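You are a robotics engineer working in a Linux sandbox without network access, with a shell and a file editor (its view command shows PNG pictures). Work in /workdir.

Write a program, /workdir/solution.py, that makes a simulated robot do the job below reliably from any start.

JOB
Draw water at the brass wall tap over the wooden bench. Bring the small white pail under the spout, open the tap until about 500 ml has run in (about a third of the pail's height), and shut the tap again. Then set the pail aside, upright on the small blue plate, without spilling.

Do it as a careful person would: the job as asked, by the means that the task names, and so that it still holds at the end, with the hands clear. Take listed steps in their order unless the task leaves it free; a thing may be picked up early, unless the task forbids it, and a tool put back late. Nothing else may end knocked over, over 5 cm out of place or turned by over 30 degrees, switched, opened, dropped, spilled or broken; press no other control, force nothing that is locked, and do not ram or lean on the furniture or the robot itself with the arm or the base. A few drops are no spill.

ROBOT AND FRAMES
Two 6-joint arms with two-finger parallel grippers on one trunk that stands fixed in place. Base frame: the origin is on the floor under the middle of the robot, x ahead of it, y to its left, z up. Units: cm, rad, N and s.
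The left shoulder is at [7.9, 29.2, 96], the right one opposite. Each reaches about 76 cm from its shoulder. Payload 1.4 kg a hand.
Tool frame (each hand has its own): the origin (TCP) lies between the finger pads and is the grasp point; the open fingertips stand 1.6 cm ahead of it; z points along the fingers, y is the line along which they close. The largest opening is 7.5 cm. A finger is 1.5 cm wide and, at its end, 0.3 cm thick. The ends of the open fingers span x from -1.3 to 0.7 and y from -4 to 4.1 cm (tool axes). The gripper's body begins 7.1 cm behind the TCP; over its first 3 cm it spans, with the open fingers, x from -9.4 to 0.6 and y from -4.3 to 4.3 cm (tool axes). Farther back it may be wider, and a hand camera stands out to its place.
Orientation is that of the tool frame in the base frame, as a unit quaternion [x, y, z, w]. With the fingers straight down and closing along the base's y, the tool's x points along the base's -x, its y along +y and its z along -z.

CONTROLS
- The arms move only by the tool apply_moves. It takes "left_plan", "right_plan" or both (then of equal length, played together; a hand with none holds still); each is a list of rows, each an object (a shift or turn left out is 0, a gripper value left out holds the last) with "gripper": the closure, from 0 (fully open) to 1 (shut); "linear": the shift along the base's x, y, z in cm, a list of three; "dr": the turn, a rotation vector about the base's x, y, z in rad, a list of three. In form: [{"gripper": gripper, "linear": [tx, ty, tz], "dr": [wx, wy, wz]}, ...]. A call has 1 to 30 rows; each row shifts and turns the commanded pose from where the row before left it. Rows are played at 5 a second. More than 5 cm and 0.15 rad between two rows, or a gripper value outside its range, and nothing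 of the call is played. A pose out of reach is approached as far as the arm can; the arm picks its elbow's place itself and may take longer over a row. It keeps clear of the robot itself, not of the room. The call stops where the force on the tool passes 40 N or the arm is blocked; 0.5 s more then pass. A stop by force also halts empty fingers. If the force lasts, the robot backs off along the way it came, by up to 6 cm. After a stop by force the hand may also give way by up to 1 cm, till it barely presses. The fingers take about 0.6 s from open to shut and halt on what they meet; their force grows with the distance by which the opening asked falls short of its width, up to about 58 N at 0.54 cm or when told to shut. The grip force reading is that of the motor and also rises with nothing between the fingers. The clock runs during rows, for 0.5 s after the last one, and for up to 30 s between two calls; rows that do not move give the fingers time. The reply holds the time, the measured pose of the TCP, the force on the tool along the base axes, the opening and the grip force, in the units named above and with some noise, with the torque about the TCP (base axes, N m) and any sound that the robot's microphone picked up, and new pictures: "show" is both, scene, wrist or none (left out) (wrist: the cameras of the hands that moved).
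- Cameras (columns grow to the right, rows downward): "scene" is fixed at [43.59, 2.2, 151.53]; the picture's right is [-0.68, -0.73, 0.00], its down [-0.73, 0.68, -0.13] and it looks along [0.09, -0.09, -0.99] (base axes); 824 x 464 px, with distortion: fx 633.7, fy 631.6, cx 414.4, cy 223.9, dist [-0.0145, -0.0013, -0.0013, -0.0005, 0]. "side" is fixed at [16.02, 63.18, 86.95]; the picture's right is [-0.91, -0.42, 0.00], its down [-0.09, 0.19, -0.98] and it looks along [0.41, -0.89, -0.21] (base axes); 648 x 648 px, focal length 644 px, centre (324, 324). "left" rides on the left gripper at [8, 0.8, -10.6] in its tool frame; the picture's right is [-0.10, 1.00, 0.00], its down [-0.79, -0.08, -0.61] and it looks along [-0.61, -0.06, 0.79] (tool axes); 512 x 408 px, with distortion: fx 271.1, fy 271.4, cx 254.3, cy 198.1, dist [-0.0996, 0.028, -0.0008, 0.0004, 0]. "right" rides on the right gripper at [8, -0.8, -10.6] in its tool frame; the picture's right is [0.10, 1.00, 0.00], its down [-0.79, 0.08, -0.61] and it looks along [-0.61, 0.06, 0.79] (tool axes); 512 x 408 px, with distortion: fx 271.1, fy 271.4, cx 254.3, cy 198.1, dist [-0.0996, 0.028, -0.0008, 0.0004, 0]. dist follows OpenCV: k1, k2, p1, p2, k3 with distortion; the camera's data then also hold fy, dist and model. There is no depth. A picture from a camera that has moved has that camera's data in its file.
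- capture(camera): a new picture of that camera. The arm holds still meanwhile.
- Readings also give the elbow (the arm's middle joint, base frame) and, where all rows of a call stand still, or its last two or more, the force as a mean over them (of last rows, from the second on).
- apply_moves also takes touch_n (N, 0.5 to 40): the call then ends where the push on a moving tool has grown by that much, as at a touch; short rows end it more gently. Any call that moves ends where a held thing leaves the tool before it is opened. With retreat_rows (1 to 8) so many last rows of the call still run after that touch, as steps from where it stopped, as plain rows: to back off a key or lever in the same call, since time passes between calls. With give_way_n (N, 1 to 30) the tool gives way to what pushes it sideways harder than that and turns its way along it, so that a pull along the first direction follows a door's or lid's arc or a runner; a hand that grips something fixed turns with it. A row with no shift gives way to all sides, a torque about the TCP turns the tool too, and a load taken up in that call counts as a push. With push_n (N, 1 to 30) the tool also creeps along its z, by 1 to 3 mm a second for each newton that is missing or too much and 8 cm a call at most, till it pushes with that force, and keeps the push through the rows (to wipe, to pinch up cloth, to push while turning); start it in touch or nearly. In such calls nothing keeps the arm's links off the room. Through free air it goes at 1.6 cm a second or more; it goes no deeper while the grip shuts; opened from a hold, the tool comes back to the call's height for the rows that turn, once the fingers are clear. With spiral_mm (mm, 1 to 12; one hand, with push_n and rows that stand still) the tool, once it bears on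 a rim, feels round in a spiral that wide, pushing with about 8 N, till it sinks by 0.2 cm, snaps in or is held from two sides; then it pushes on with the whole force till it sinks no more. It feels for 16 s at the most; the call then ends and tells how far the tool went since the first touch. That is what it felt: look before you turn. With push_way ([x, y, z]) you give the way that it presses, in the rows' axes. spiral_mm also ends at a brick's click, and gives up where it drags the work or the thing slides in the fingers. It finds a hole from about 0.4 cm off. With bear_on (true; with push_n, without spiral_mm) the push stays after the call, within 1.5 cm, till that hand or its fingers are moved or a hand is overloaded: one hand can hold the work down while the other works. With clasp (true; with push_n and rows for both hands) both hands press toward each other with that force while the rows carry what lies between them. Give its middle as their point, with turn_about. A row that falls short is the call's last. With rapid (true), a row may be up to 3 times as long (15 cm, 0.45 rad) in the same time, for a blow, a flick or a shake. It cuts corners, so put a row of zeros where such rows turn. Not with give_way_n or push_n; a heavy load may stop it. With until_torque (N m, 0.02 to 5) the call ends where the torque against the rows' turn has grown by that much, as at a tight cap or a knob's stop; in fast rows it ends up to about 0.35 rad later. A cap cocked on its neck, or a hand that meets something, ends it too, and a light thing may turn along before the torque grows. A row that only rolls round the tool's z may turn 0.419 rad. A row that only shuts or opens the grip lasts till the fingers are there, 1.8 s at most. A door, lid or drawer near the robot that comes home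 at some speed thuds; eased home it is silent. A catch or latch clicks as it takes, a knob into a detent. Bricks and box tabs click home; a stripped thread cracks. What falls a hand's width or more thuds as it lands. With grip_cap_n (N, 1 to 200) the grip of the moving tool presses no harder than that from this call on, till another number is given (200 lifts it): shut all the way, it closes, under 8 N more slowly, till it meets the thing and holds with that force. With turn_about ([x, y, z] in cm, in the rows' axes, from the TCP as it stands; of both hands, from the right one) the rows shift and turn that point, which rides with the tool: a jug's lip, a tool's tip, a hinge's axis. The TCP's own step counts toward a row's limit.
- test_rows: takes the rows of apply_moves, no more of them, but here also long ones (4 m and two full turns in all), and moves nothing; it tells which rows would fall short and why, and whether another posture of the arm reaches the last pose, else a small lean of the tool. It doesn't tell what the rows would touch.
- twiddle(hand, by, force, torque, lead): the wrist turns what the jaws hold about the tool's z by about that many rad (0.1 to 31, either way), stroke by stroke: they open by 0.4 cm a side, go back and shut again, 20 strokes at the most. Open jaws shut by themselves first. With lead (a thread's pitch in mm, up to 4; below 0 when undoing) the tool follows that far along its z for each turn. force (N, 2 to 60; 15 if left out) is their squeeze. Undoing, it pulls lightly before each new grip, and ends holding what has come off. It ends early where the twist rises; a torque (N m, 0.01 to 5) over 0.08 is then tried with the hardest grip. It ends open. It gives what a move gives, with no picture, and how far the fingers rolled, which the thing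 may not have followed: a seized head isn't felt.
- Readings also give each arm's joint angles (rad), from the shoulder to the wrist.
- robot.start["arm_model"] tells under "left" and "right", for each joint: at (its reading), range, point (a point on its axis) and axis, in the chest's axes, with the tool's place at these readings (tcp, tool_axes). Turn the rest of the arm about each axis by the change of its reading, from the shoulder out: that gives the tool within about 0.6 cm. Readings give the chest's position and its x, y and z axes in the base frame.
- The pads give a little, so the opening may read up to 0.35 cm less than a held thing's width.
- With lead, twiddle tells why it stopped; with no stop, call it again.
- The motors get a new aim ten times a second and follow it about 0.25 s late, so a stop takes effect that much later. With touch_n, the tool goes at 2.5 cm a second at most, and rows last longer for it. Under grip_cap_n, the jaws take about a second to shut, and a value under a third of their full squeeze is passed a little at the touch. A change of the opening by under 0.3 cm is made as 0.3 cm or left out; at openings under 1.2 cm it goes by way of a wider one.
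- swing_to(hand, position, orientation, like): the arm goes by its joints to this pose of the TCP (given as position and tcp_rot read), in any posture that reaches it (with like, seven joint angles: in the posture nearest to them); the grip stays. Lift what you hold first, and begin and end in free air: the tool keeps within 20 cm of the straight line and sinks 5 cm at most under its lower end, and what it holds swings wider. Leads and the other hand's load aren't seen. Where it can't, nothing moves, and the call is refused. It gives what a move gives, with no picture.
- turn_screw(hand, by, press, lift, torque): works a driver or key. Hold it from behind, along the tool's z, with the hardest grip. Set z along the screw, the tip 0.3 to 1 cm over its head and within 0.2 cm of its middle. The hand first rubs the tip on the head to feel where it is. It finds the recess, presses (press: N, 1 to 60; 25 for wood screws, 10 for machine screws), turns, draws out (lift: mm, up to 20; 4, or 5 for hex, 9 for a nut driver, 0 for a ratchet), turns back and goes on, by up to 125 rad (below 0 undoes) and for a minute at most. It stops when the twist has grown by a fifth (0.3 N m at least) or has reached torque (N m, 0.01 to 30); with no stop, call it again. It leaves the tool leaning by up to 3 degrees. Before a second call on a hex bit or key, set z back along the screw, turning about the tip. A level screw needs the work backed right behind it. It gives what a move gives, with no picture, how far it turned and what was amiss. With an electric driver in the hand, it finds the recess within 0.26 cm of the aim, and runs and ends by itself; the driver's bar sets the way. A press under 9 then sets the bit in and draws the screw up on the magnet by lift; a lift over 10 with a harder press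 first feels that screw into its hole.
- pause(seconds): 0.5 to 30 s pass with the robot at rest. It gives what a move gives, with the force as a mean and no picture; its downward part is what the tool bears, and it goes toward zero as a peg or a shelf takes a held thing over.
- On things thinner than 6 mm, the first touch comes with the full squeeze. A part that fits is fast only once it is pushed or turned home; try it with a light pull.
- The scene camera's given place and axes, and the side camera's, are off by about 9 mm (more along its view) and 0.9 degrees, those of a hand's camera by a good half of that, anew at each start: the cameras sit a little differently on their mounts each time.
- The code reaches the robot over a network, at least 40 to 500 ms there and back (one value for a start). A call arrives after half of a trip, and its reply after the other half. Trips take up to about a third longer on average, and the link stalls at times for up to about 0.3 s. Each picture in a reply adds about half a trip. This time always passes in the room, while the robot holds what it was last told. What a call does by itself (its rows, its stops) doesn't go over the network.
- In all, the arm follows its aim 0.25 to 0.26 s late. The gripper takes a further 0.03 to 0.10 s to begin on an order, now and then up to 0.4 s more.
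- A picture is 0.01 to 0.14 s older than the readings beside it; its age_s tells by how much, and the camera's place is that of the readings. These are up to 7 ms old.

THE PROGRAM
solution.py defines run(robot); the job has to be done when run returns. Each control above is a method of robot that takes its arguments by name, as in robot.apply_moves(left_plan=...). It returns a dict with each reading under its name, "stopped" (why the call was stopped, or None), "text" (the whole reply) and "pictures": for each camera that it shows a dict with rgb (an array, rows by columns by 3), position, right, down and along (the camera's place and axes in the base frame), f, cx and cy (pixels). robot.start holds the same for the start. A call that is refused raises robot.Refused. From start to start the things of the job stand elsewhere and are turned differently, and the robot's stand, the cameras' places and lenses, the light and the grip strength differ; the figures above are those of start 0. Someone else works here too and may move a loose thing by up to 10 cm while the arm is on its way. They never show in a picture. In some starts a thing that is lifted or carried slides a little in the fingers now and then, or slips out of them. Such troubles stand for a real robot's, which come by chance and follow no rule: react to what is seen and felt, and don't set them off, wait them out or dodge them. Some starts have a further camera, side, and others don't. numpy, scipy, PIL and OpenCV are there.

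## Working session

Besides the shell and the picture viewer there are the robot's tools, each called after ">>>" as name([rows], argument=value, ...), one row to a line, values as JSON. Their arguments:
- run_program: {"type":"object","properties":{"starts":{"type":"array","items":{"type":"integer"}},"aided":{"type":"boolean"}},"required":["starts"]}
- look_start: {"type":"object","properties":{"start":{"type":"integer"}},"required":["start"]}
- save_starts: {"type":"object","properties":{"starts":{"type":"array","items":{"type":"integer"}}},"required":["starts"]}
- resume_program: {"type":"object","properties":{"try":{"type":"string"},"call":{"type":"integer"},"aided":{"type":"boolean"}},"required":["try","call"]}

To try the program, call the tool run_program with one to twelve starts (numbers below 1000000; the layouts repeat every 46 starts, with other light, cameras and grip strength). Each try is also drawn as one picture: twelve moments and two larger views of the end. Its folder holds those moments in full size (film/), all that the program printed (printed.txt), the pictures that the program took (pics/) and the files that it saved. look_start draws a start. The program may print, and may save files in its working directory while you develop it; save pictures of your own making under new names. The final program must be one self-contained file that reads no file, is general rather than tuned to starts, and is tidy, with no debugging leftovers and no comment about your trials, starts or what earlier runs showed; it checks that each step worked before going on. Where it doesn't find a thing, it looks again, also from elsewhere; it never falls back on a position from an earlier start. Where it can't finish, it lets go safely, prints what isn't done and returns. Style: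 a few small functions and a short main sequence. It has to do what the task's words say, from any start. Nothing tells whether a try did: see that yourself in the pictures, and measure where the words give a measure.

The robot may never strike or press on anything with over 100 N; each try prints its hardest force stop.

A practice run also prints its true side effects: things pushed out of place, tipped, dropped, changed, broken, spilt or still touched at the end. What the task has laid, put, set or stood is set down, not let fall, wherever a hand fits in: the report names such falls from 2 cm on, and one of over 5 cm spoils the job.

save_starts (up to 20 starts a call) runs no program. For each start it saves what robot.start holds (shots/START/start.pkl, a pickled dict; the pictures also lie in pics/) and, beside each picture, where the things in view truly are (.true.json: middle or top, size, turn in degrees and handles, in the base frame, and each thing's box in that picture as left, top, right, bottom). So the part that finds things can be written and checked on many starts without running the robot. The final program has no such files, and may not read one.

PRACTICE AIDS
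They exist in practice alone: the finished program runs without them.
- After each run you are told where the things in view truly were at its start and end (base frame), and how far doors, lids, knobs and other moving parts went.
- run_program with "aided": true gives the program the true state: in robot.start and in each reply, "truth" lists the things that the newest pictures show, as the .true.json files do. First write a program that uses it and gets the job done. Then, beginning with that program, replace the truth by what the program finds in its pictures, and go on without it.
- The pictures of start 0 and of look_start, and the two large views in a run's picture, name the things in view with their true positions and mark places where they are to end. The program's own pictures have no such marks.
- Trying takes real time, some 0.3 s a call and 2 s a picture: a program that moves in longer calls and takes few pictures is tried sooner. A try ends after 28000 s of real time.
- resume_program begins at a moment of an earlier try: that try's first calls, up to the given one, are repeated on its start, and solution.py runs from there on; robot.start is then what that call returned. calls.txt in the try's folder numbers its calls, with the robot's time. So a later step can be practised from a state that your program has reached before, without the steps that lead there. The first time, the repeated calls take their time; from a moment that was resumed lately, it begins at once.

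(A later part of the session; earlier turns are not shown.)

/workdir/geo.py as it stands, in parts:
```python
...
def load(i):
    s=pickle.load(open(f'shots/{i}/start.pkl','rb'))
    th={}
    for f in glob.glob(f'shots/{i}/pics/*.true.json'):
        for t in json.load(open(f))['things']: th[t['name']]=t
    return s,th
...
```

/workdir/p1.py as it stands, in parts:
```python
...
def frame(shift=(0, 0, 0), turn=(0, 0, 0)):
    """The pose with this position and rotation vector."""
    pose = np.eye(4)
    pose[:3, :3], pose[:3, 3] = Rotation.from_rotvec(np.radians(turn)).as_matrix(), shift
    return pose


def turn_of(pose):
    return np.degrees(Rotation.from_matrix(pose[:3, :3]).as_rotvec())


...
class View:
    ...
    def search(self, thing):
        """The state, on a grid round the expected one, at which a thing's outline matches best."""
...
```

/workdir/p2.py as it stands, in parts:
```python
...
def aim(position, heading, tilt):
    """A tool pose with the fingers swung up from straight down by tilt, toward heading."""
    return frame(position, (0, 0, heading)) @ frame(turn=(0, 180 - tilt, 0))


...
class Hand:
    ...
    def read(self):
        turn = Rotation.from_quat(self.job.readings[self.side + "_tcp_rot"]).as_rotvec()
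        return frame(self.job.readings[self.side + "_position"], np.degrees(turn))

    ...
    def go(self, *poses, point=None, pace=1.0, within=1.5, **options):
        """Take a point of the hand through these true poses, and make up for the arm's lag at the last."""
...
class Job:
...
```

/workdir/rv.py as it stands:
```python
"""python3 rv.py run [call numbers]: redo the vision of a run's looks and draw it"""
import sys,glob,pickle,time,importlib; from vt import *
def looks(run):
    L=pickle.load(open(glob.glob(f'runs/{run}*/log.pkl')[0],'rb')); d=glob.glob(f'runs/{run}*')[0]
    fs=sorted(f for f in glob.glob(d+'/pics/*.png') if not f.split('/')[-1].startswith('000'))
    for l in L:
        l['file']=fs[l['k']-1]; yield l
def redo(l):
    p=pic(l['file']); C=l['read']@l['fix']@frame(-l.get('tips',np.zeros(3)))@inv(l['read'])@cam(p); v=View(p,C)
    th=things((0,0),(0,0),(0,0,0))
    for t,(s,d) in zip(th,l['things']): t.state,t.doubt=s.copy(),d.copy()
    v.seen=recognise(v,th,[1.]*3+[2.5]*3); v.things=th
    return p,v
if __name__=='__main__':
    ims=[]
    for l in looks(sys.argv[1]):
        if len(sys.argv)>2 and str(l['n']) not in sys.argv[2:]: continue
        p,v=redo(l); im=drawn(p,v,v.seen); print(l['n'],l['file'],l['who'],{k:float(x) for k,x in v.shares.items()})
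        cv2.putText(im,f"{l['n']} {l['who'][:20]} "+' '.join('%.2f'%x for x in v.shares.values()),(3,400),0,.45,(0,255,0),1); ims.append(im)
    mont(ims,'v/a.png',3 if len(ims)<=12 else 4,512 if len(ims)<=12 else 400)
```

```bash
cd /workdir && sed -n '14,90p' runs/013_start4/printed.txt | cut -c1-230; echo; cat runs/013_start1/printed.txt | cut -c1-230 | head -50; python3 rv.py 013_start1 >/dev/null; cp v/a.png v/b.png;  python3 rv.py 013_start4 > /dev/null
```

```text
  12 r t25.3 hold<carry<take<fetch to [ 60.78 -27.62  56.39] err [-0.93 -0.07 -0.92] [-0.2  1.8 -0. ] F [1.6, 0.4, -4.2] M [-0.08, -0.04, -0.01] w 0.88 el 1.47
  13 r t26.6 hold<carry<take<fetch to [ 60.78 -27.62  56.39] err [-0.5   0.01 -0.4 ] [-0.2  1.1  0.2] F [0.2, -0.1, -3.5] M [-0.06, -0.02, 0.01] w 0.88 el 1.468
  14 r t27.9 hold<carry<take<fetch to [ 60.78 -27.62  56.39] err [-0.06 -0.06 -0.03] [-0.   0.1  0.2] F [-0.2, 0.8, -2.6] M [-0.09, 0.05, -0.01] w 0.88 el 1.463
  15 l t32.0 watch<hold<carry to [47.95 -7.61 78.71] err [0.5  0.25 0.69] [-0.8 -0.3  0.5] F [-5.9, 4.2, 0.5] M [0.02, -0.01, 0.05] w 7.52 el 1.213
LOOK 16 left t33.0 hold<carry<take<fetch {'tap': 0.64, 'plate': 0.0, 'pail': 0.68} fix [ 0.86 -0.64  1.74] [-2.61 -3.4   0.68] tips None
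        head -0.4 (true 0.0) anchor [-0.45 -0.06] pail [ 59.76 -21.2   53.27] lean 2.2 true [59.1, -21.1, 53.3] 2
  17 r t35.3 hold<carry<take<fetch to [ 58.93 -27.44  56.87] err [ 0.5  -0.24  0.26] [ 0.6 -0.3 -0. ] F [2.6, -0.4, -5.0] M [-0.05, 0.05, -0.02] w 0.88 el 1.56
  18 r t36.8 hold<carry<take<fetch to [ 58.93 -27.44  56.87] err [0.12 0.01 0.19] [-0.3 -0.6 -0.1] F [-1.7, -0.9, -3.0] M [-0.02, -0.04, 0.03] w 0.88 el 1.58
  19 l t38.1 watch<hold<carry to [47.09 -6.76 77.26] err [ 0.05 -0.    0.04] [ 0.1 -0.1 -0. ] F [-1.7, 1.1, 0.6] M [-0.02, 0.01, 0.06] w 7.52 el 1.175
LOOK 20 left t39.1 hold<carry<take<fetch {'tap': 0.66, 'plate': 0.0, 'pail': 0.68} fix [ 0.51 -0.34  1.7 ] [-3.3  -3.58  0.01] tips None
        head -0.5 (true 0.0) anchor [-0.45 -0.06] pail [ 57.62 -21.37  54.04] lean 1.3 true [57.4, -21.2, 53.7] 2
  21 l t44.1 rest<carry<set_down<fe to [28.79 29.91 86.66] err [-0.31 -0.45 -0.54] [-0.4  0.3 -0.5] F [2.9, 0.1, -1.2] M [0.01, -0.05, 0.07] w 7.52 el 2.281
  22 r t49.4 hold<carry<set_down<fe to [ 48.9  -11.47  56.43] err [ 0.3  -0.38  0.24] [ 0.2 -0.  -0.6] F [1.4, 0.0, -4.5] M [-0.06, -0.03, -0.04] w 0.72 el 1.834
  23 l t52.5 watch<hold<carry to [36.89  3.12 76.8 ] err [-0.3   0.22  0.28] [-0.   0.7  0.4] F [-3.7, 5.4, 3.0] M [0.01, 0.1, -0.02] w 7.52 el 1.99
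LOOK 24 left t53.5 hold<carry<set_down<fetch {'tap': 0.82, 'plate': 0.44, 'pail': 0.7} fix [ 0.1  -0.72  1.53] [-3.45 -4.68  0.56] tips None
        head -0.5 (true 0.0) anchor [-0.45 -0.06] plate [58.92  7.68] true [58.5, 7.9, 46.2] pail [45.16 -7.44 53.16] lean 3.9 true [44.6, -7.0, 53.0] 3
  25 r t55.8 hold<carry<set_down<fe to [ 48.31 -11.19  56.96] err [0.04 0.09 0.03] [ 0.7 -0.3  0.6] F [0.3, 0.5, -5.3] M [0.01, -0.06, 0.04] w 0.72 el 1.845
  26 l t56.9 watch<hold<carry to [37.01  3.77 76.75] err [ 0.06 -0.12  0.12] [ 0.  -0.6 -0.5] F [0.4, -1.3, 1.1] M [0.02, 0.06, 0.08] w 7.52 el 1.983
LOOK 27 left t57.9 hold<carry<set_down<fetch {'tap': 0.84, 'plate': 0.43, 'pail': 0.69} fix [-0.21 -0.98  1.42] [-3.32 -5.14  0.61] tips None
        head -0.5 (true 0.0) anchor [-0.45 -0.06] plate [58.93  7.67] true [58.5, 7.9, 46.2] pail [44.34 -7.36 53.26] lean 1.8 true [43.6, -6.5, 53.4] 1
  28 r t61.0 set_down<fetch to [ 48.17 -10.83  54.62] err [0.65 0.17 1.03] [-0.2 -1.5  0.2] F [-1.3, -2.2, 0.9] M [-0.02, -0.08, 0.04] w 0.72 el 1.777
  29 l t62.3 watch<set_down<fetch to [37.77  4.08 75.21] err [-0.25  0.25 -0.02] [0.2 0.4 0.1] F [-2.2, 2.0, 2.3] M [0.09, 0.04, 0.02] w 7.52 el 1.972
LOOK 30 left t63.2 set_down<fetch {'tap': 0.61, 'plate': 0.57, 'pail': 0.67} fix [ 0.14 -0.98  1.44] [-3.5  -5.03  0.79] tips None
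        head -0.6 (true 0.0) anchor [-0.45 -0.06] plate [58.97  7.46] true [58.5, 7.9, 46.2] pail [45.05 -7.06 52.03] lean 1.5 true [44.1, -6.0, 52.1] 1
  31 r grip 4 -> 4.0 0.0
  32 r t67.6 let_go<set_down<fetch to [ 45.32 -13.59  63.47] err [-0.44  0.17 -0.55] [ 0.3  1.1 -0.3] F [1.6, 1.6, -2.8] M [-0.02, 0.04, -0.04] w 4.0 el 2.161
  33 r grip 7.5 -> 7.52 0.0
  34 r t72.3 rest<set_down<fetch to [ 29.53 -30.24  87.2 ] err [0.27 0.34 0.2 ] [-0.1 -0.3  0.5] F [-0.7, 0.6, -2.9] M [0.07, -0.06, 0.05] w 7.52 el 2.255
  35 r t73.4 rest<take<fetch to [ 29.53 -30.24  87.2 ] err [ 0.28 -0.28  0.25] [ 0.2 -0.5 -0.3] F [2.2, 0.6, -0.8] M [-0.02, 0.02, -0.02] w 7.52 el 2.255
  36 l grip 6 -> 6.0 0.0
  37 l t76.6 take<fetch to [43.65  0.52 63.54] err [ 0.01 -0.25  0.14] [-0.2  0.5 -0.6] F [-1.6, 1.3, 0.5] M [-0.04, 0.03, -0.02] w 6.0 el 1.602
LOOK 38 left t77.6 take<fetch {'tap': 0.36, 'plate': 0.44, 'pail': 0.84} fix [ 0.11 -0.85  1.32] [-2.44 -4.25  1.04] tips [-0.02 -0.21  0.17]
        plate [58.19  8.32] true [58.5, 7.9, 46.2] pail [44.35 -5.88 52.09] lean 0.9 true [44.0, -6.0, 52.0] 0
  39 l t80.8 take<fetch to [48.29  0.72 61.09] err [ 0.38  0.07 -0.05] [-0.1 -0.4  0.7] F [-1.7, 0.3, 3.8] M [0.14, 0.05, 0.03] w 6.0 el 1.723
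  40 l t83.3 take<fetch to [50.27 -1.49 54.27] err [ 0.13 -0.01  0.3 ] [-0.4 -0.6 -0.1] F [-4.3, 3.4, 5.6] M [-0.02, -0.05, -0.07] w 6.0 el 1.382
  41 l grip 0 -> 0.8 50.1
  42 l t86.5 hold<carry<take<fetch to [50.43 -1.62 56.02] err [-0.71  0.65 -1.46] [1.1 1.2 0.5] F [3.3, -2.9, -6.3] M [0.1, 0.01, 0.07] w 0.8 el 1.422
  43 l t88.0 hold<carry<take<fetch to [50.43 -1.62 56.02] err [-0.42  0.3  -0.42] [ 0.8  0.8 -0.1] F [1.4, -1.9, -3.4] M [0.11, 0.07, 0.08] w 0.8 el 1.435
  44 l t89.4 hold<carry<take<fetch to [50.43 -1.62 56.02] err [-0.39  0.07 -0.31] [ 0.5  0.6 -0.2] F [0.5, 0.6, -3.8] M [0.09, -0.04, -0.02] w 0.8 el 1.435
  45 r t92.1 watch<hold<carry to [ 35.62 -12.63  77.16] err [-0.1  -0.24  0.29] [ 0.1  0.2 -0.3] F [-1.9, -1.3, 1.8] M [-0.04, 0.06, -0.01] w 7.52 el 2.356
LOOK 46 right t93.0 hold<carry<take<fetch {'tap': 0.94, 'plate': 0.22, 'pail': 0.78} fix [-0.67  0.25  0.61] [ 1.85 -2.03 -4.78] tips None
        head -0.6 (true 0.0) anchor [-0.45 -0.06] pail [43.69 -6.23 54.  ] lean 1.5 true [44.6, -5.9, 53.4] 1
  47 r t96.1 rest<carry<fill to [ 30.22 -30.55  87.27] err [-0.12  0.48 -0.31] [-0.1  0.4  0.7] F [2.1, 0.8, -1.6] M [0.02, -0.05, -0.02] w 7.52 el 2.231
  48 l t100.7 hold<carry<fill to [56.49 11.66 57.73] err [ 0.06 -0.66  0.2 ] [-0.5 -0.6 -0.5] F [2.4, -0.3, -4.7] M [0.05, 0.0, 0.01] w 0.8 el 1.522
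  49 l t102.0 hold<carry<fill to [56.49 11.66 57.73] err [ 0.06 -0.07  0.09] [ 0.  -0.1  0.4] F [0.7, -1.0, -3.3] M [-0.02, -0.04, 0.01] w 0.8 el 1.524
  50 r t105.3 watch<hold<carry to [44.32 -3.51 79.97] err [ 0.02 -0.44  0.32] [ 0.4 -0.3 -0.7] F [-4.7, -4.0, 1.1] M [0.01, -0.02, -0.04] w 7.52 el 1.724
LOOK 51 right t106.2 hold<carry<fill {'tap': 0.56, 'plate': 0.31, 'pail': 0.69} fix [-0.36  0.73  0.9 ] [ 1.15 -1.42 -5.35] tips None
        head -0.6 (true 0.0) anchor [-0.45 -0.06] plate [58.61  8.03] true [58.5, 7.9, 46.2] pail [52.1   6.06 56.21] lean 1.8 true [52.3, 6.3, 55.4] 1
  52 r t110.3 rest<carry<fill to [ 29.59 -30.8   87.18] err [ 0.23  0.28 -0.21] [-0.  -0.1  0.7] F [2.4, 0.9, -0.5] M [0.0, -0.01, -0.08] w 7.52 el 2.262
  53 l t116.2 hold<carry<fill to [65.2   7.21 57.54] err [0.74 0.13 1.14] [ 0.4 -0.7  0. ] F [0.7, -0.1, 0.9] M [0.18, 0.05, 0.03] w 0.8 el 0.679
  54 l t117.7 hold<carry<fill to [65.2   7.21 57.54] err [0.14 0.02 0.21] [ 0.  -0.5  0.1] F [3.7, -1.3, -2.4] M [0.13, 0.08, 0.0] w 0.8 el 0.702
  55 r t121.2 watch<hold<carry to [53.02 -6.38 79.78] err [ 0.05 -0.2   0.37] [ 0.3 -0.3 -0.6] F [-2.3, -1.2, 0.8] M [-0.04, 0.0, -0.05] w 7.52 el 1.354
LOOK 56 right t122.1 hold<carry<fill {'tap': 0.88, 'plate': 0.3, 'pail': 0.66} fix [-0.76  0.92  0.7 ] [ 0.13 -2.48 -5.91] tips None
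        head -0.4 (true 0.0) anchor [-0.45 -0.06] pail [61.62  1.61 55.77] lean 2.9 true [61.4, 1.9, 55.2] 1
  57 l t125.5 hold<fill to [66.34  6.79 59.53] err [-0.19 -0.   -0.47] [-0.6  0.6 -0.2] F [1.7, -1.2, 0.7] M [0.06, 0.13, -0.04] w 0.8 el 0.887
  58 r t126.6 watch<hold<fill to [53.26 -6.5  80.36] err [-0.08  0.2   0.01] [ 0.  -0.1  0.4] F [-6.0, -2.0, 0.1] M [-0.01, -0.05, -0.05] w 7.52 el 1.311
LOOK 59 right t127.5 hold<fill {'tap': 0.86, 'plate': 0.33, 'pail': 0.65} fix [-0.67  1.04  0.69] [ 0.17 -2.14 -5.24] tips None
        head -0.2 (true 0.0) anchor [-0.45 -0.06] plate [58.73  7.44] true [58.5, 7.9, 46.2] pail [63.1   1.31 57.04] lean 11.6 true [63.2, 1.4, 56.4] 11
  60 r grip 4.5 -> 4.48 0.0
  61 r t132.6 draw<fill to [59.07 -1.18 76.75] err [-0.01 -0.23  0.06] [0.3 0.5 0.5] F [-5.2, -4.3, 4.4] M [-0.01, 0.02, 0.07] w 4.48 el 1.628
LOOK 62 right t133.5 draw<fill {'tap': 0.62, 'plate': 0.0, 'pail': 0.05} fix [-0.9  -0.11  0.59] [ 6.99 -2.78 -1.42] tips [-0.75 -0.44 -0.1 ]
        head -0.3 (true 0.0) anchor [-0.45 -0.06] 
    TEXT 63 None ['right hand out of reach, approached as far as the arm can: row 3 (row 3: the arm would meet the other arm; short by 0.4 cm and 0.0 rad)']
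  63 r t136.1 draw<fill to [63.44  0.07 74.59] err [-0.97 -0.13  0.67] [ 1.9 -0.8  1.1] F [-7.8, -5.9, 5.4] M [0.12, -0.08, 0.06] w 4.48 el 1.34
    TEXT 64 None ['right hand out of reach, approached as far as the arm can: row 1 (row 1: the arm would meet the other arm; short by 0.6 cm and 0.017 rad)']
  64 r t137.0 draw<fill to [63.44  0.07 74.59] err [-0.94 -0.17  0.69] [ 1.7 -0.7  0.9] F [-5.6, -3.9, 1.7] M [0.08, -0.03, 0.03] w 4.48 el 1.337
    TEXT 65 None ['right hand out of reach, approached as far as the arm can: row 1 (row 1: the arm would meet the other arm; short by 0.6 cm and 0.017 rad)']
  65 r t137.9 draw<fill to [63.44  0.07 74.59] err [-0.94 -0.17  0.69] [ 1.7 -0.7  0.9] F [-4.9, -3.2, 1.9] M [0.05, -0.03, 0.04] w 4.48 el 1.337
    TEXT 66 None ['right hand out of reach, approached as far as the arm can: row 1 (row 1: the arm would meet the other arm; short by 0.6 cm and 0.017 rad)']
  66 r t138.8 draw<fill to [63.44  0.07 74.59] err [-0.93 -0.17  0.69] [ 1.7 -0.7  0.9] F [-4.5, -4.3, 2.3] M [0.1, -0.08, 0.01] w 4.48 el 1.337
LOOK 67 right t139.7 draw<fill {'tap': 0.6, 'plate': 0.0, 'pail': 0.05} fix [-1.73  0.19  0.36] [ 6.87 -4.71 -1.27] tips [-0.72 -0.47 -0.14]
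        head -0.6 (true 0.0) anchor [-0.45 -0.06] 
    TEXT 68 None ['right hand out of reach, approached as far as the arm can: row 2 (row 2: the arm would meet the other arm; short by 0.7 cm and 0.0 rad)']
  68 r t142.1 draw<fill to [67.86 -0.16 73.97] err [-5.35  0.07  1.3 ] [ 1.7 -2.2  0.8] F [-5.2, -3.3, 3.5] M [0.07, -0.03, 0.04] w 4.48 el 1.335
    TEXT 69 None ['right hand out of reach, approached as far as the arm can: row 1 (row 1: the arm would meet the other arm; short by 0.3 cm and 0.0 rad)']
  69 r t143.0 draw<fill to [67.86 -0.16 73.97] err [-5.34  0.07  1.3 ] [ 1.7 -2.2  0.8] F [-3.5, -3.2, 2.7] M [0.07, 0.02, 0.06] w 4.48 el 1.335
    TEXT 70 None ['right hand out of reach, approached as far as the arm can: row 2 (row 2: the arm would meet the other arm; short by 0.8 cm and 0.0 rad)']

   1 l t2.0 rest<survey to [30. 30. 88.] err [ 0.08 -0.05 -0.1 ] [0.3 0.5 0.4] F [4.3, -1.4, 0.7] M [0.03, 0.08, 0.08] w 7.5 el 2.248
   2 r t4.3 watch<survey to [ 32.84 -18.34  87.71] err [-0.01 -0.07 -0.16] [-0.1  0.2 -0.1] F [3.6, 3.6, 0.5] M [-0.08, 0.0, -0.04] w 7.5 el 2.229
LOOK 3 right t5.1 survey<_run_code {'tap': 0.97, 'plate': 1.0, 'pail': 0.87} fix [-0.09 -0.14  0.38] [-2.96 -0.05  1.44] tips None
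        head -0.0 (true 0.0) anchor [-1.58  1.01] plate [43.68 21.39] true [43.0, 21.5, 46.2] pail [ 42.09 -13.21  52.08] lean 0.6 true [42.1, -13.6, 52.0] 0
   4 r t10.2 rest<take<fetch to [ 30.09 -29.89  87.61] err [0.2  0.14 0.11] [-0.3 -0.5  0.4] F [1.3, 0.8, -0.7] M [-0.03, 0.0, 0.01] w 7.5 el 2.278
   5 l grip 6 -> 6.0 0.0
   6 l t15.6 take<fetch to [42.38 -7.6  65.07] err [-0.04 -0.16  0.53] [-1.1 -0.   0. ] F [-2.5, 3.3, 2.0] M [-0.02, 0.02, -0.03] w 6.0 el 1.511
LOOK 7 left t16.4 take<fetch {'tap': 0.34, 'plate': 0.0, 'pail': 0.89} fix [ 0.12 -0.02  0.77] [-0.18 -1.56 -0.02] tips [-0.08 -0.06 -0.02]
        pail [ 41.18 -12.83  52.  ] lean 0.4 true [42.1, -13.6, 52.0] 0
   8 l t19.4 take<fetch to [46.13 -7.95 61.72] err [ 0.14 -0.08  0.17] [ 0.9 -0.3  0.1] F [-1.0, -0.8, 2.4] M [0.08, 0.02, 0.09] w 6.0 el 1.597
   9 l t21.8 take<fetch to [ 48.15 -10.34  54.97] err [0.19 0.1  0.12] [-0.3 -0.5 -0.1] F [-2.7, 2.6, 4.3] M [0.0, -0.07, 0.04] w 6.0 el 1.192
  10 l grip 0 -> 1.12 56.1
  11 l t26.3 hold<carry<take<fetch to [ 48.69 -10.67  57.06] err [-0.51  0.52 -1.4 ] [0.6 0.5 0.2] F [3.0, -2.8, -3.8] M [-0.08, -0.11, 0.08] w 1.12 el 1.23
  12 l t27.7 hold<carry<take<fetch to [ 48.69 -10.67  57.06] err [-0.84  0.87 -1.28] [1.8 1.8 0. ] F [1.5, -2.4, -5.3] M [-0.04, -0.11, 0.04] w 1.12 el 1.25
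  13 l t29.2 hold<carry<take<fetch to [ 48.69 -10.67  57.06] err [-0.57  0.45 -0.8 ] [ 1.3  1.3 -0.2] F [-1.6, 2.8, 0.5] M [0.07, -0.05, -0.01] w 1.12 el 1.241
  14 l t30.4 hold<carry<take<fetch to [ 48.69 -10.67  57.06] err [ 0.1  -0.06  0.09] [ 0.  -0.2 -0.1] F [1.6, -0.8, -2.6] M [0.15, -0.01, 0.02] w 1.12 el 1.237
  15 r t32.6 watch<hold<carry to [ 33.58 -17.34  77.72] err [ 0.09 -0.07  0.35] [ 0.7  0.  -0.8] F [2.0, 1.5, 1.7] M [-0.02, 0.13, -0.09] w 7.5 el 2.55
LOOK 16 right t33.5 hold<carry<take<fetch {'tap': 0.7, 'plate': 1.0, 'pail': 0.7} fix [ 0.19 -0.6   0.59] [-3.51  0.37  1.04] tips None
        head -0.0 (true 0.0) anchor [-1.58  1.01] plate [43.22 21.17] true [43.0, 21.5, 46.2] pail [ 42.75 -14.42  54.67] lean 2.6 true [43.2, -14.4, 53.8] 3
  17 l t35.6 hold<carry<take<fetch to [47.12 -9.27 56.34] err [ 0.26 -0.18  0.32] [-0.9  0.3 -0.2] F [3.7, -2.7, -5.3] M [0.06, 0.04, 0.02] w 1.12 el 1.351
  18 r t36.6 watch<hold<carry to [ 33.3  -16.98  77.85] err [-0.09  0.04 -0.04] [ 0.1 -0.   0.3] F [0.9, -0.6, 3.1] M [-0.01, 0.07, 0.02] w 7.5 el 2.571
LOOK 19 right t37.4 hold<carry<take<fetch {'tap': 0.84, 'plate': 0.98, 'pail': 0.71} fix [ 0.16 -0.84  0.66] [-3.43  0.65  1.26] tips None
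        head -0.0 (true 0.0) anchor [-1.58  1.01] plate [42.89 21.24] true [43.0, 21.5, 46.2] pail [ 41.33 -13.11  54.05] lean 1.6 true [42.0, -12.9, 53.1] 1
  20 r t40.4 rest<carry<fill to [ 29.99 -29.17  87.3 ] err [-0.47  0.11 -0.55] [-0.2  0.8  0.4] F [0.5, 1.4, -1.2] M [0.02, -0.03, 0.01] w 7.5 el 2.327
  21 l t45.9 hold<carry<fill to [48.   10.42 58.56] err [ 0.19 -0.85  0.85] [-1.4 -0.7 -0.1] F [0.2, -1.1, -4.1] M [0.04, 0.09, 0.06] w 0.19 el 1.934
  22 l t47.1 hold<carry<fill to [48.   10.42 58.56] err [ 0.29 -0.31  0.79] [-1.1 -0.8  0.1] F [0.6, -0.1, 0.2] M [-0.01, 0.05, 0.07] w 0.19 el 1.936
  23 l t48.3 hold<carry<fill to [48.   10.42 58.56] err [ 0.45 -0.19  0.71] [-0.6 -0.9 -0.4] F [-0.9, -0.5, 4.9] M [-0.1, 0.13, 0.09] w 0.19 el 1.929
  24 l t49.6 hold<carry<fill to [48.   10.42 58.56] err [ 0.58 -0.26  0.59] [-0.3 -1.1 -0.3] F [-1.0, 0.3, 7.6] M [0.07, 0.39, -0.08] w 0.19 el 1.92
  25 r t52.6 watch<hold<carry to [36.01 -3.77 80.38] err [ 0.16 -0.48  0.5 ] [ 0.3  0.4 -0.8] F [-4.1, -3.8, 2.7] M [-0.09, 0.1, -0.05] w 7.5 el 2.15
LOOK 26 right t53.5 hold<carry<fill {'tap': 0.67, 'plate': 0.8, 'pail': 0.81} fix [ 0.46 -1.15  0.09] [-3.89 -0.85  1.04] tips None
        head -0.2 (true 0.0) anchor [-1.58  1.01] plate [43.36 21.25] true [43.0, 21.5, 46.2] pail [45.35  3.21 52.93] lean 3.4 true [45.6, 3.7, 52.1] 1
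  27 l t56.3 hold<carry<fill to [45.26 13.43 62.47] err [-1.4   0.31 -1.88] [ 1.2  3.1 -0. ] F [-0.1, -1.5, -4.9] M [-0.11, 0.01, 0.05] w 0.17 el 2.169
  28 l t57.8 hold<carry<fill to [45.26 13.43 62.47] err [-0.36  0.38 -0.34] [0.8 0.7 0.4] F [0.6, -0.2, -3.5] M [-0.05, 0.06, -0.02] w 0.17 el 2.185
  29 l t59.0 hold<carry<fill to [45.26 13.43 62.47] err [-0.02  0.19 -0.06] [ 0.6 -0.2  0.3] F [-0.1, 0.4, -3.5] M [0.07, 0.04, -0.09] w 0.17 el 2.183
  30 r t60.0 watch<hold<carry to [35.52 -3.16 80.28] err [ 0.04  0.01 -0.03] [ 0.  -0.   0.3] F [-2.8, -2.0, 2.7] M [-0.08, 0.03, -0.08] w 7.5 el 2.143
LOOK 31 right t60.9 hold<carry<fill {'tap': 0.64, 'plate': 0.53, 'pail': 0.89} fix [ 0.91 -1.05 -0.39] [-3.5  -1.34  0.82] tips None
        head -0.2 (true 0.0) anchor [-1.58  1.01] plate [43.65 22.91] true [42.6, 23.0, 46.2] pail [43.14  8.33 54.61] lean 5.1 true [42.5, 8.1, 54.5] 6
  32 l t63.1 hold<carry<fill to [44.57 12.71 63.09] err [0.54 0.2  0.22] [ 0.4 -1.2  0.4] F [-0.7, -1.9, -6.8] M [0.06, -0.08, 0.11] w 0.17 el 2.192
  33 l t64.4 hold<carry<fill to [44.57 12.71 63.09] err [ 0.1  -0.14  0.19] [-0.3 -0.5 -0.3] F [0.5, -0.3, -3.6] M [0.08, -0.05, -0.04] w 0.17 el 2.197
  34 r t65.4 watch<hold<carry to [35.14 -3.46 81.11] err [ 0.05 -0.04 -0.71] [-0.5  0.3  0.2] F [-0.5, -0.9, -1.6] M [0.01, -0.11, 0.02] w 7.5 el 2.142
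LOOK 35 right t66.2 hold<carry<fill {'tap': 0.64, 'plate': 0.52, 'pail': 0.87} fix [ 0.78 -1.1  -0.15] [-3.68 -1.01  1.03] tips None
        head -0.2 (true 0.0) anchor [-1.58  1.01] plate [43.36 22.93] true [42.6, 23.0, 46.2] pail [41.79  6.52 56.33] lean 0.3 true [41.5, 6.6, 55.9] 2
  36 r t70.0 rest<carry<fill to [ 30.19 -28.66  88.09] err [0.01 0.42 0.28] [ 0.1 -0.3  0.1] F [1.3, 1.6, -2.1] M [-0.02, -0.03, -0.08] w 7.5 el 2.267
  37 l t73.8 hold<carry<fill to [52.3   7.56 60.46] err [ 0.07 -0.06  0.53] [ 0.1 -0.3 -0.5] F [-2.1, 1.6, 2.1] M [0.06, -0.09, -0.1] w 0.19 el 1.78
  38 r t76.8 watch<hold<carry to [43.72 -6.06 78.88] err [-0.01 -0.28  0.45] [ 0.3 -0.3 -0.6] F [-1.6, -2.6, 1.7] M [-0.06, 0.04, -0.04] w 7.5 el 1.936
LOOK 39 right t77.7 hold<carry<fill {'tap': 0.87, 'plate': 0.7, 'pail': 0.79} fix [ 0.46 -1.    0.11] [-3.72 -0.21  0.85] tips None
        head 0.2 (true 0.0) anchor [-1.58  1.01] plate [43.08 22.87] true [42.6, 23.0, 46.2] pail [51.33  1.07 53.69] lean 0.9 true [51.1, 0.9, 53.6] 1
  40 l t81.0 hold<fill to [52.53  8.   61.44] err [ 0.08 -0.09 -0.23] [-0.4  0.9  0.4] F [1.4, -0.6, 1.0] M [0.07, 0.11, -0.03] w 0.19 el 1.829
  41 r t82.1 watch<hold<fill to [43.93 -6.3  78.85] err [0.02 0.02 0.08] [-0.  -0.2 -0.1] F [-4.2, -2.4, 0.8] M [-0.03, 0.02, -0.04] w 7.5 el 1.922
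LOOK 42 right t82.9 hold<fill {'tap': 0.91, 'plate': 0.78, 'pail': 0.79} fix [ 0.45 -1.05  0.1 ] [-3.57 -0.32  1.03] tips None
```

View /workdir/v/a.png

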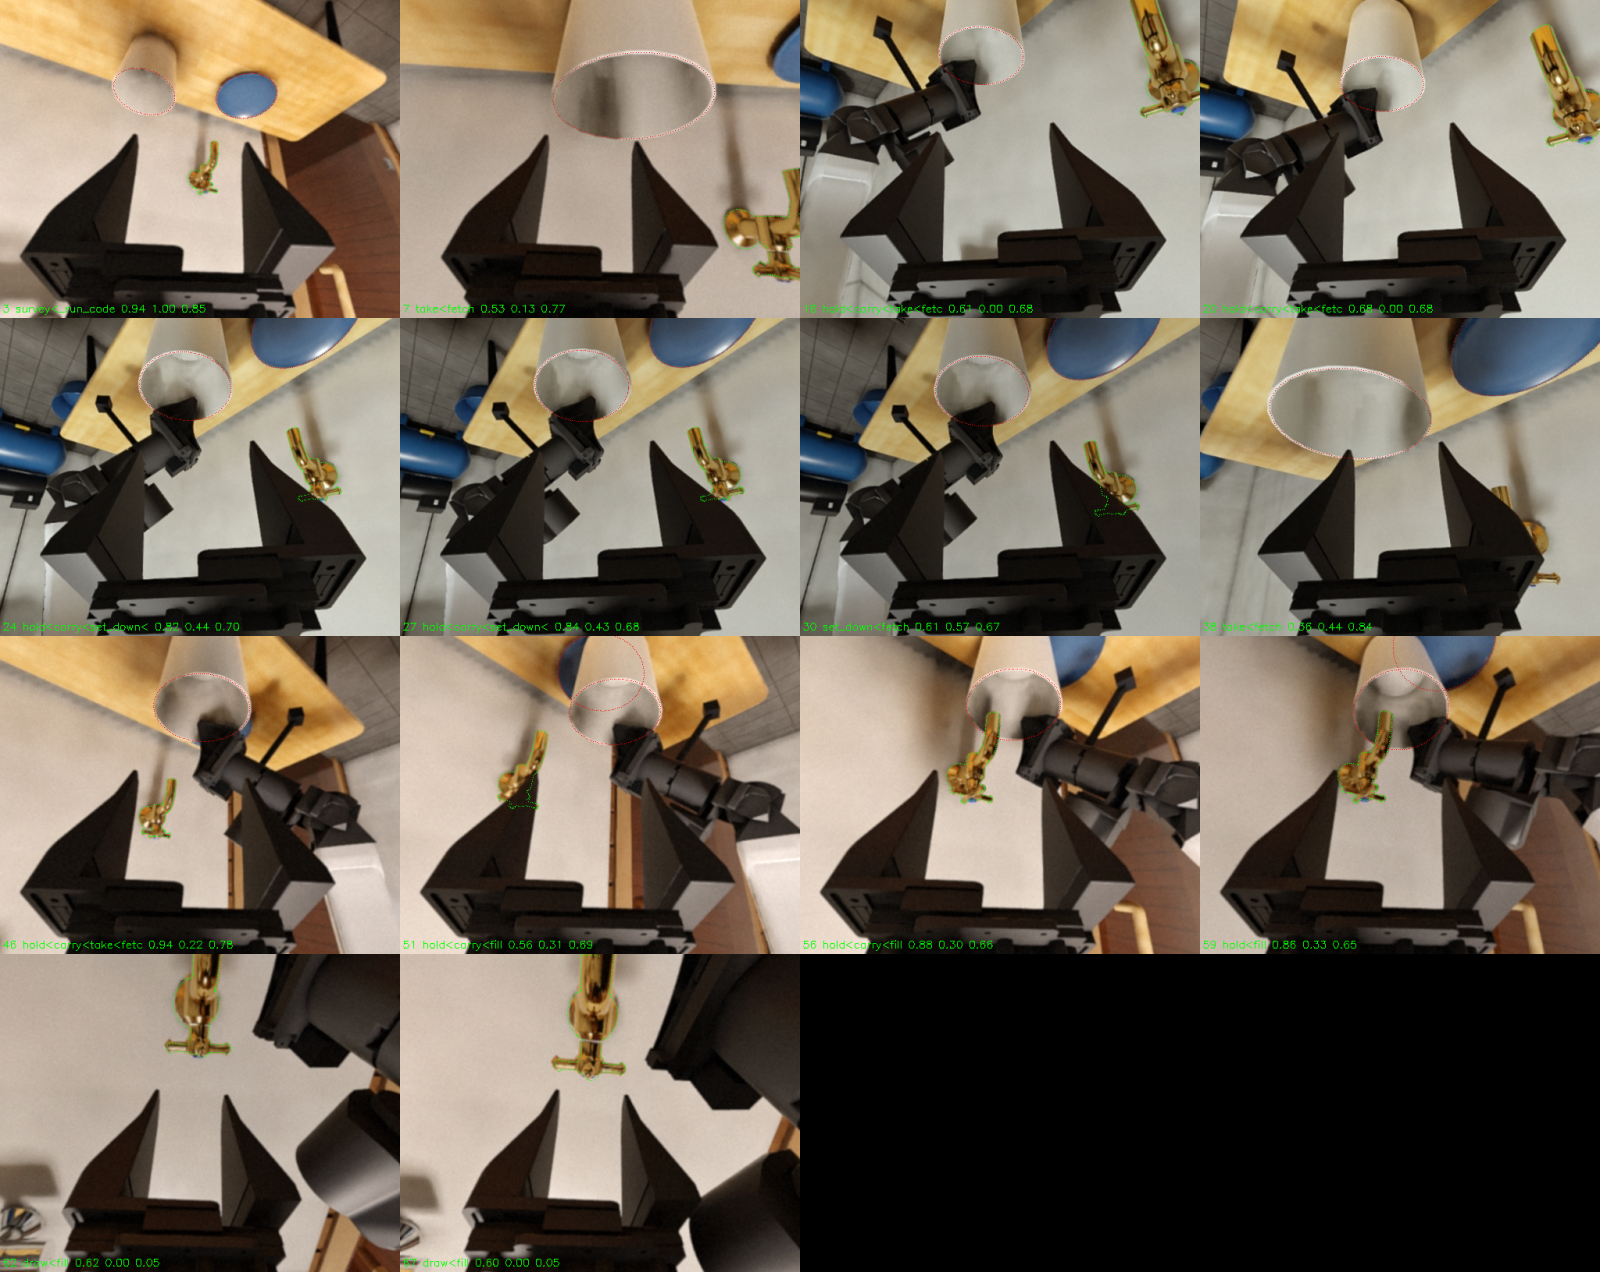

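```bash
cd /workdir && tail -n 45 runs/012_start1/solution.py; cat runs/012_start1/printed.txt | head -40 | cut -c1-250; python3 - <<'E'
import pickle,numpy as np
s=pickle.load(open('shots/0/start.pkl','rb')); M=s['arm_model']
for k in M:
    print(k); 
    for kk,v in M[k].items(): print('  ',kk,np.round(v,2).tolist())
E
```

```text
        for seconds in (4, 4):
            self.draw(seconds)
            self.see(self.right, self.pail, 15, 26)

    def serve(self):
        if norm(self.plate.at[:2] - self.spout()) > 12:
            self.carry(self.left, self.before_spout(12))
        self.see(self.right, self.plate, 30, 30)
        self.set_down(self.left, lambda: self.plate.at[:2], WELL_Z)
        self.see(self.right, self.pail)


def run(robot):
    job = Job(robot)
    job.survey()
    job.fetch()
    job.fill()
    job.serve()

import re, itertools
def run(robot):
    job=Job(robot); L,R=job.left,job.right
    L.go(aim((40,25,70),-20,55)); R.go(aim((45,-12,78),10,60))
    def row(a,b): return dict(linear=(b[:3,3]-a[:3,3]).tolist(),dr=np.radians(turn_of(b@inv(a))).tolist())
    first=True
    def test(T,c,lh,lt,z,rt,rh,rg=.85,lroll=0,rroll=0):
        nonlocal first
        pl=frame((T[0]-4.9+c[0],T[1]+c[1],z),(0,0,lh))@frame((.8,6.5,-3),(-5.7+lroll,0,0))@aim((0,0,0),0,lt)
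        pr=frame((*T,74.4),(0,0,rh))@frame(turn=(rroll,0,0))@aim((-3.4,0,0),0,rt); pr=frame((0,-7,0))@pr
        still=dict(linear=[0,0,0])
        r=robot.test_rows(left_plan=[dict(row(L.read(),pl),gripper=.9)]+[still]*29,right_plan=[dict(still,gripper=rg),row(R.read(),pr)]+[dict(linear=[0,.5,0])]*28)
        t=r['text']
        if first: print(t); first=False
        m=re.search(r'row (\d+)[^;]*?other arm',t)
        return ('%4.1f'%((int(m.group(1))-2)*.5-7.5) if m else ' >7 ')+('*' if 'stretched' in t else ' ')
    for T in ((59.1,0),(69.1,0)):
      for z in (60.5,62.8):
        for lt in (45,55,65):
          for rt in (55,66,76):
            print(T,'z',z,'lt',lt,'rt',rt,' | '.join(f'lh{lh}: '+' '.join(test(T,(-2.8,1.5),lh,lt,z,rt,rh) for rh in (0,-10)) for lh in (-5,-15,-25,-35)))
    T=(69.1,0)
    print('open',[test(T,(-2.8,1.5),-15,55,62.8,66,0,rg) for rg in (0,.4,.6,.85)])
    print('lroll',[test(T,(-2.8,1.5),-15,55,62.8,66,0,lroll=x) for x in (-8,0,8)])
    print('rroll',[test(T,(-2.8,1.5),-15,55,62.8,66,0,rroll=x) for x in (-8,0,8)])
    print('cx',[test(T,(x,1.5),-15,55,62.8,66,0) for x in (-4,-2,0,2)])
right hand would fall short: row 14, 15, 16, 17, 18, 19, 20, 21, 22, 23, 24, 25, 26, 27, 28, 29, 30 (row 14: the arm would meet the other arm; short by 0.4 cm and 0.0 rad; another posture of the arm reaches the last pose)
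(59.1, 0) z 60.5 lt 45 rt 55 lh-5: -1.5  -1.0  | lh-15:  0.0  -1.5  | lh-25:  1.0  -0.5  | lh-35:  2.5   1.0 
(59.1, 0) z 60.5 lt 45 rt 66 lh-5: -1.5  -2.0  | lh-15:  0.0  -1.5  | lh-25:  1.0  -0.5  | lh-35:  2.5   1.0 
(59.1, 0) z 60.5 lt 45 rt 76 lh-5: -1.5  -2.5  | lh-15:  0.0  -1.5  | lh-25:  1.5  -0.5  | lh-35:  2.5   1.0 
(59.1, 0) z 60.5 lt 55 rt 55 lh-5:  6.0   3.5  | lh-15:  4.0   6.0  | lh-25:  2.0   2.5  | lh-35:  3.0   1.5 
(59.1, 0) z 60.5 lt 55 rt 66 lh-5:  5.0   3.0  | lh-15:  1.5   3.0  | lh-25:  2.0   1.0  | lh-35:  3.0   1.5 
(59.1, 0) z 60.5 lt 55 rt 76 lh-5:  2.0   1.5  | lh-15:  1.5   1.5  | lh-25:  2.0   1.0  | lh-35:  3.5   1.5 
(59.1, 0) z 60.5 lt 65 rt 55 lh-5:  5.5   2.5  | lh-15:  >7    5.0  | lh-25:  >7    >7   | lh-35:  >7    >7  
(59.1, 0) z 60.5 lt 65 rt 66 lh-5:  5.5   2.5  | lh-15:  >7    5.0  | lh-25:  >7    6.5  | lh-35:  5.0   5.5 
(59.1, 0) z 60.5 lt 65 rt 76 lh-5:  5.5   2.5  | lh-15:  >7    4.5  | lh-25:  5.5   5.5  | lh-35:  4.5   3.5 
(59.1, 0) z 62.8 lt 45 rt 55 lh-5: -1.0  -0.5  | lh-15:  0.0  -1.0  | lh-25:  1.0  -0.5  | lh-35:  1.5   0.5 
(59.1, 0) z 62.8 lt 45 rt 66 lh-5: -1.0  -1.5  | lh-15: -0.5  -1.5  | lh-25:  1.0  -0.5  | lh-35:  2.0   0.5 
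(59.1, 0) z 62.8 lt 45 rt 76 lh-5: -1.5  -2.0  | lh-15: -0.5  -1.5  | lh-25:  1.0  -0.5  | lh-35:  2.5   1.0 
(59.1, 0) z 62.8 lt 55 rt 55 lh-5:  4.5   2.5  | lh-15:  3.5   3.0  | lh-25:  2.5   2.0  | lh-35:  3.0   2.0 
(59.1, 0) z 62.8 lt 55 rt 66 lh-5:  2.5   2.0  | lh-15:  2.5   2.0  | lh-25:  2.0   1.5  | lh-35:  3.0   1.5 
(59.1, 0) z 62.8 lt 55 rt 76 lh-5:  2.0   0.5  | lh-15:  1.5   1.5  | lh-25:  2.0   1.0  | lh-35:  3.0   1.5 
(59.1, 0) z 62.8 lt 65 rt 55 lh-5:  5.5   2.5  | lh-15:  >7    5.0  | lh-25:  >7    >7   | lh-35:  5.0   5.0 
(59.1, 0) z 62.8 lt 65 rt 66 lh-5:  5.5   3.0  | lh-15:  >7    5.0  | lh-25:  6.5   5.5  | lh-35:  5.0   4.5 
(59.1, 0) z 62.8 lt 65 rt 76 lh-5:  5.5   3.0  | lh-15:  >7    4.5  | lh-25:  6.0   4.5  | lh-35:  4.5   4.0 
(69.1, 0) z 60.5 lt 45 rt 55 lh-5: -1.0  -1.5  | lh-15:  0.0  -1.0  | lh-25:  1.5   >7 * | lh-35:  2.5*  >7 *
(69.1, 0) z 60.5 lt 45 rt 66 lh-5: -1.0  -2.0  | lh-15:  0.0  -1.5  | lh-25:  1.5   0.0  | lh-35:  2.5*  1.0*
(69.1, 0) z 60.5 lt 45 rt 76 lh-5: -1.0  -2.5  | lh-15:  0.0  -1.5  | lh-25:  2.0   0.0  | lh-35:  3.0*  1.0*
(69.1, 0) z 60.5 lt 55 rt 55 lh-5:  >7 *  >7 * | lh-15:  3.5   >7 * | lh-25:  2.5   >7 * | lh-35:  3.5   >7 *
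(69.1, 0) z 60.5 lt 55 rt 66 lh-5:  4.5   3.5  | lh-15:  1.5   2.5  | lh-25:  2.5   1.0  | lh-35:  3.5   2.0 
(69.1, 0) z 60.5 lt 55 rt 76 lh-5:  2.0   1.0  | lh-15:  1.5   1.5  | lh-25:  2.5   1.0  | lh-35:  3.5   2.0 
(69.1, 0) z 60.5 lt 65 rt 55 lh-5:  >7 *  >7 * | lh-15:  >7 *  >7 * | lh-25:  >7 *  >7 * | lh-35:  >7 *  >7 *
(69.1, 0) z 60.5 lt 65 rt 66 lh-5:  6.0   3.0  | lh-15:  >7    >7 * | lh-25:  >7    >7 * | lh-35:  5.0   >7 *
(69.1, 0) z 60.5 lt 65 rt 76 lh-5:  5.5   3.0  | lh-15:  >7    5.0  | lh-25:  5.0   >7 * | lh-35:  4.5   3.5 
(69.1, 0) z 62.8 lt 45 rt 55 lh-5: -0.5  -0.5  | lh-15:  0.0  -0.5  | lh-25:  1.0   >7 * | lh-35:  2.0*  >7 *
(69.1, 0) z 62.8 lt 45 rt 66 lh-5: -1.0  -1.5  | lh-15:  0.0  -1.0  | lh-25:  1.0   0.0  | lh-35:  2.5*  1.0*
(69.1, 0) z 62.8 lt 45 rt 76 lh-5: -1.0  -2.0  | lh-15:  0.0  -1.5  | lh-25:  1.5   0.0  | lh-35:  2.5*  1.0*
(69.1, 0) z 62.8 lt 55 rt 55 lh-5:  >7 *  >7 * | lh-15:  3.5   >7 * | lh-25:  2.5   >7 * | lh-35:  3.0   >7 *
(69.1, 0) z 62.8 lt 55 rt 66 lh-5:  2.5   2.0  | lh-15:  2.5   2.0  | lh-25:  2.5   1.5  | lh-35:  3.0   2.0 
(69.1, 0) z 62.8 lt 55 rt 76 lh-5:  2.0   0.5  | lh-15:  2.0   1.5  | lh-25:  2.5   1.0  | lh-35:  3.5   2.0 
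(69.1, 0) z 62.8 lt 65 rt 55 lh-5:  >7 *  >7 * | lh-15:  >7 *  >7 * | lh-25:  >7 *  >7 * | lh-35:  >7 *  >7 *
(69.1, 0) z 62.8 lt 65 rt 66 lh-5:  6.0   3.0  | lh-15:  >7    >7 * | lh-25:  6.5   >7 * | lh-35:  5.0   >7 *
(69.1, 0) z 62.8 lt 65 rt 76 lh-5:  5.5   3.0  | lh-15:  6.5   4.0  | lh-25:  6.0   4.5  | lh-35:  4.5   4.0 
open [' 2.5 ', ' 2.5 ', ' 2.5 ', ' 2.5 ']
lroll [' 4.0 ', ' 2.5 ', ' 2.0 ']
rroll [' 2.5 ', ' 2.5 ', ' 2.5 ']
left
   at [0.39, 0.41, 0.0, 1.61, 1.11, 1.57, 0.39]
   range [[-2.58, 3.02], [-1.54, 2.06], [0.0, 0.0], [0.03, 3.05], [-1.54, 1.54], [0.03, 3.11], [-2.06, 2.06]]
   point [[6.0, 30.0, -4.09], [7.85, 29.24, 0.0], [7.85, 29.24, 0.0], [17.65, 25.24, 24.18], [40.47, 15.93, 18.8], [44.14, 14.43, 11.41], [40.49, 15.94, 7.87]]
   axis [[0.0, 0.0, -1.0], [0.38, 0.93, 0.0], [0.0, 0.0, 0.0], [0.38, 0.93, 0.0], [0.38, 0.93, 0.0], [0.93, -0.38, 0.0], [-0.0, -0.0, 1.0]]Traceback (most recent call last):
  File "<stdin>", line 5, in <module>
    return _wrapfunc(a, 'round', decimals=decimals, out=out)
    return _wrapit(obj, method, *args, **kwds)
    result = getattr(arr, method)(*args, **kwds)
numpy._core._exceptions._UFuncOutputCastingError: Cannot cast ufunc 'multiply' output from dtype('float64') to dtype('bool') with casting rule 'same_kind'
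```

```bash
cd /workdir && cat > exp1.py <<'E'

import re, itertools, sys
sys.path.insert(0,'/workdir')
def run(robot):
    job=Job(robot); L,R=job.left,job.right
    M=robot.start['arm_model']
    def fk(m,q):
        Rm=np.eye(3);t=np.zeros(3)
        for a,p,q0,qi in zip(m['axis'],m['point'],m['at'],q):
            a=np.array(a);p=np.array(p); Rj=Rotation.from_rotvec(a*(qi-q0)).as_matrix(); t=Rm@(p-Rj@p)+t; Rm=Rm@Rj
        return Rm@np.array(m['tcp'])+t+[0,0,96],Rm@np.array(m['tool_axes']).T
    def elbow(m,P):
        idx=[0,1,3,4,5,6]; rg=np.array(m['range'])[idx]; q=np.array(m['at'],float)
        def f(x):
            q[idx]=x; p,a=fk(m,q); return np.r_[p-P[:3,3],30*Rotation.from_matrix(a@P[:3,:3].T).as_rotvec()]
        r=least_squares(f,np.clip(q[idx],rg[:,0]+1e-3,rg[:,1]-1e-3),bounds=(rg[:,0],rg[:,1])); return r.x[2] if norm(r.fun)<.05 else -norm(r.fun)
    L.go(aim((40,25,70),-20,55)); R.go(aim((45,-12,78),10,60))
    def row(a,b): return dict(linear=(b[:3,3]-a[:3,3]).tolist(),dr=np.radians(turn_of(b@inv(a))).tolist())
    def lpose(T,phi,d,lean,lh,floor=47.3,lt=54):
        u=np.array([np.cos(np.radians(phi)),np.sin(np.radians(phi)),0]); s=np.radians(lean)
        c=np.array([T[0]-4.9,T[1],floor+1.5+14*np.cos(s)+5.6*np.sin(s)])-d*u
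        return frame(c,-lean*np.cross((0,0,1),u))@frame(turn=(0,0,lh))@frame((2,6.2,-3.3),(-5.7,0,0))@aim((0,0,0),0,lt)
    def test(T,pl,rt,rh):
        pr=frame((*T,74.4),(0,0,rh))@aim((-3.4,0,0),0,rt); pr=frame((0,-4,0))@pr
        still=dict(linear=[0,0,0])
        r=robot.test_rows(left_plan=[dict(row(L.read(),pl),gripper=.9)]+[still]*29,right_plan=[dict(still,gripper=.85),row(R.read(),pr)]+[dict(linear=[0,.5,0])]*28)
        t=r['text']; m=re.search(r'row (\d+)[^;]*?other arm',t); m2=re.search(r'right hand would fall short: row (\d+)',t)
        return ('%4.1f'%((int(m.group(1))-2)*.5-4.5) if m else ('>%.1f'%((int(m2.group(1))-2)*.5-4.5) if m2 else ' >10'))+('L' if 'left hand would' in t else ' ')
    for T in ((59.1,0),(69.1,0)):
      for phi,d in ((-25,3),(-45,3.7),(-60,3.7),(-80,3.7)):
        for lean in (0,12,20):
            o=f'{T} phi {phi} lean {lean}: '
            for lh in (-8,-16,-24):
                pl=lpose(T,phi,d,lean,lh)
                o+=f'| lh{lh} el {elbow(M["left"],pl):.2f}: '+' '.join(test(T,pl,rt,rh) for rt,rh in ((72,0),(72,-8),(64,0)))
            print(o)
E
cat p1.py p2.py exp1.py > solution.py
```

```text
(no output)
```

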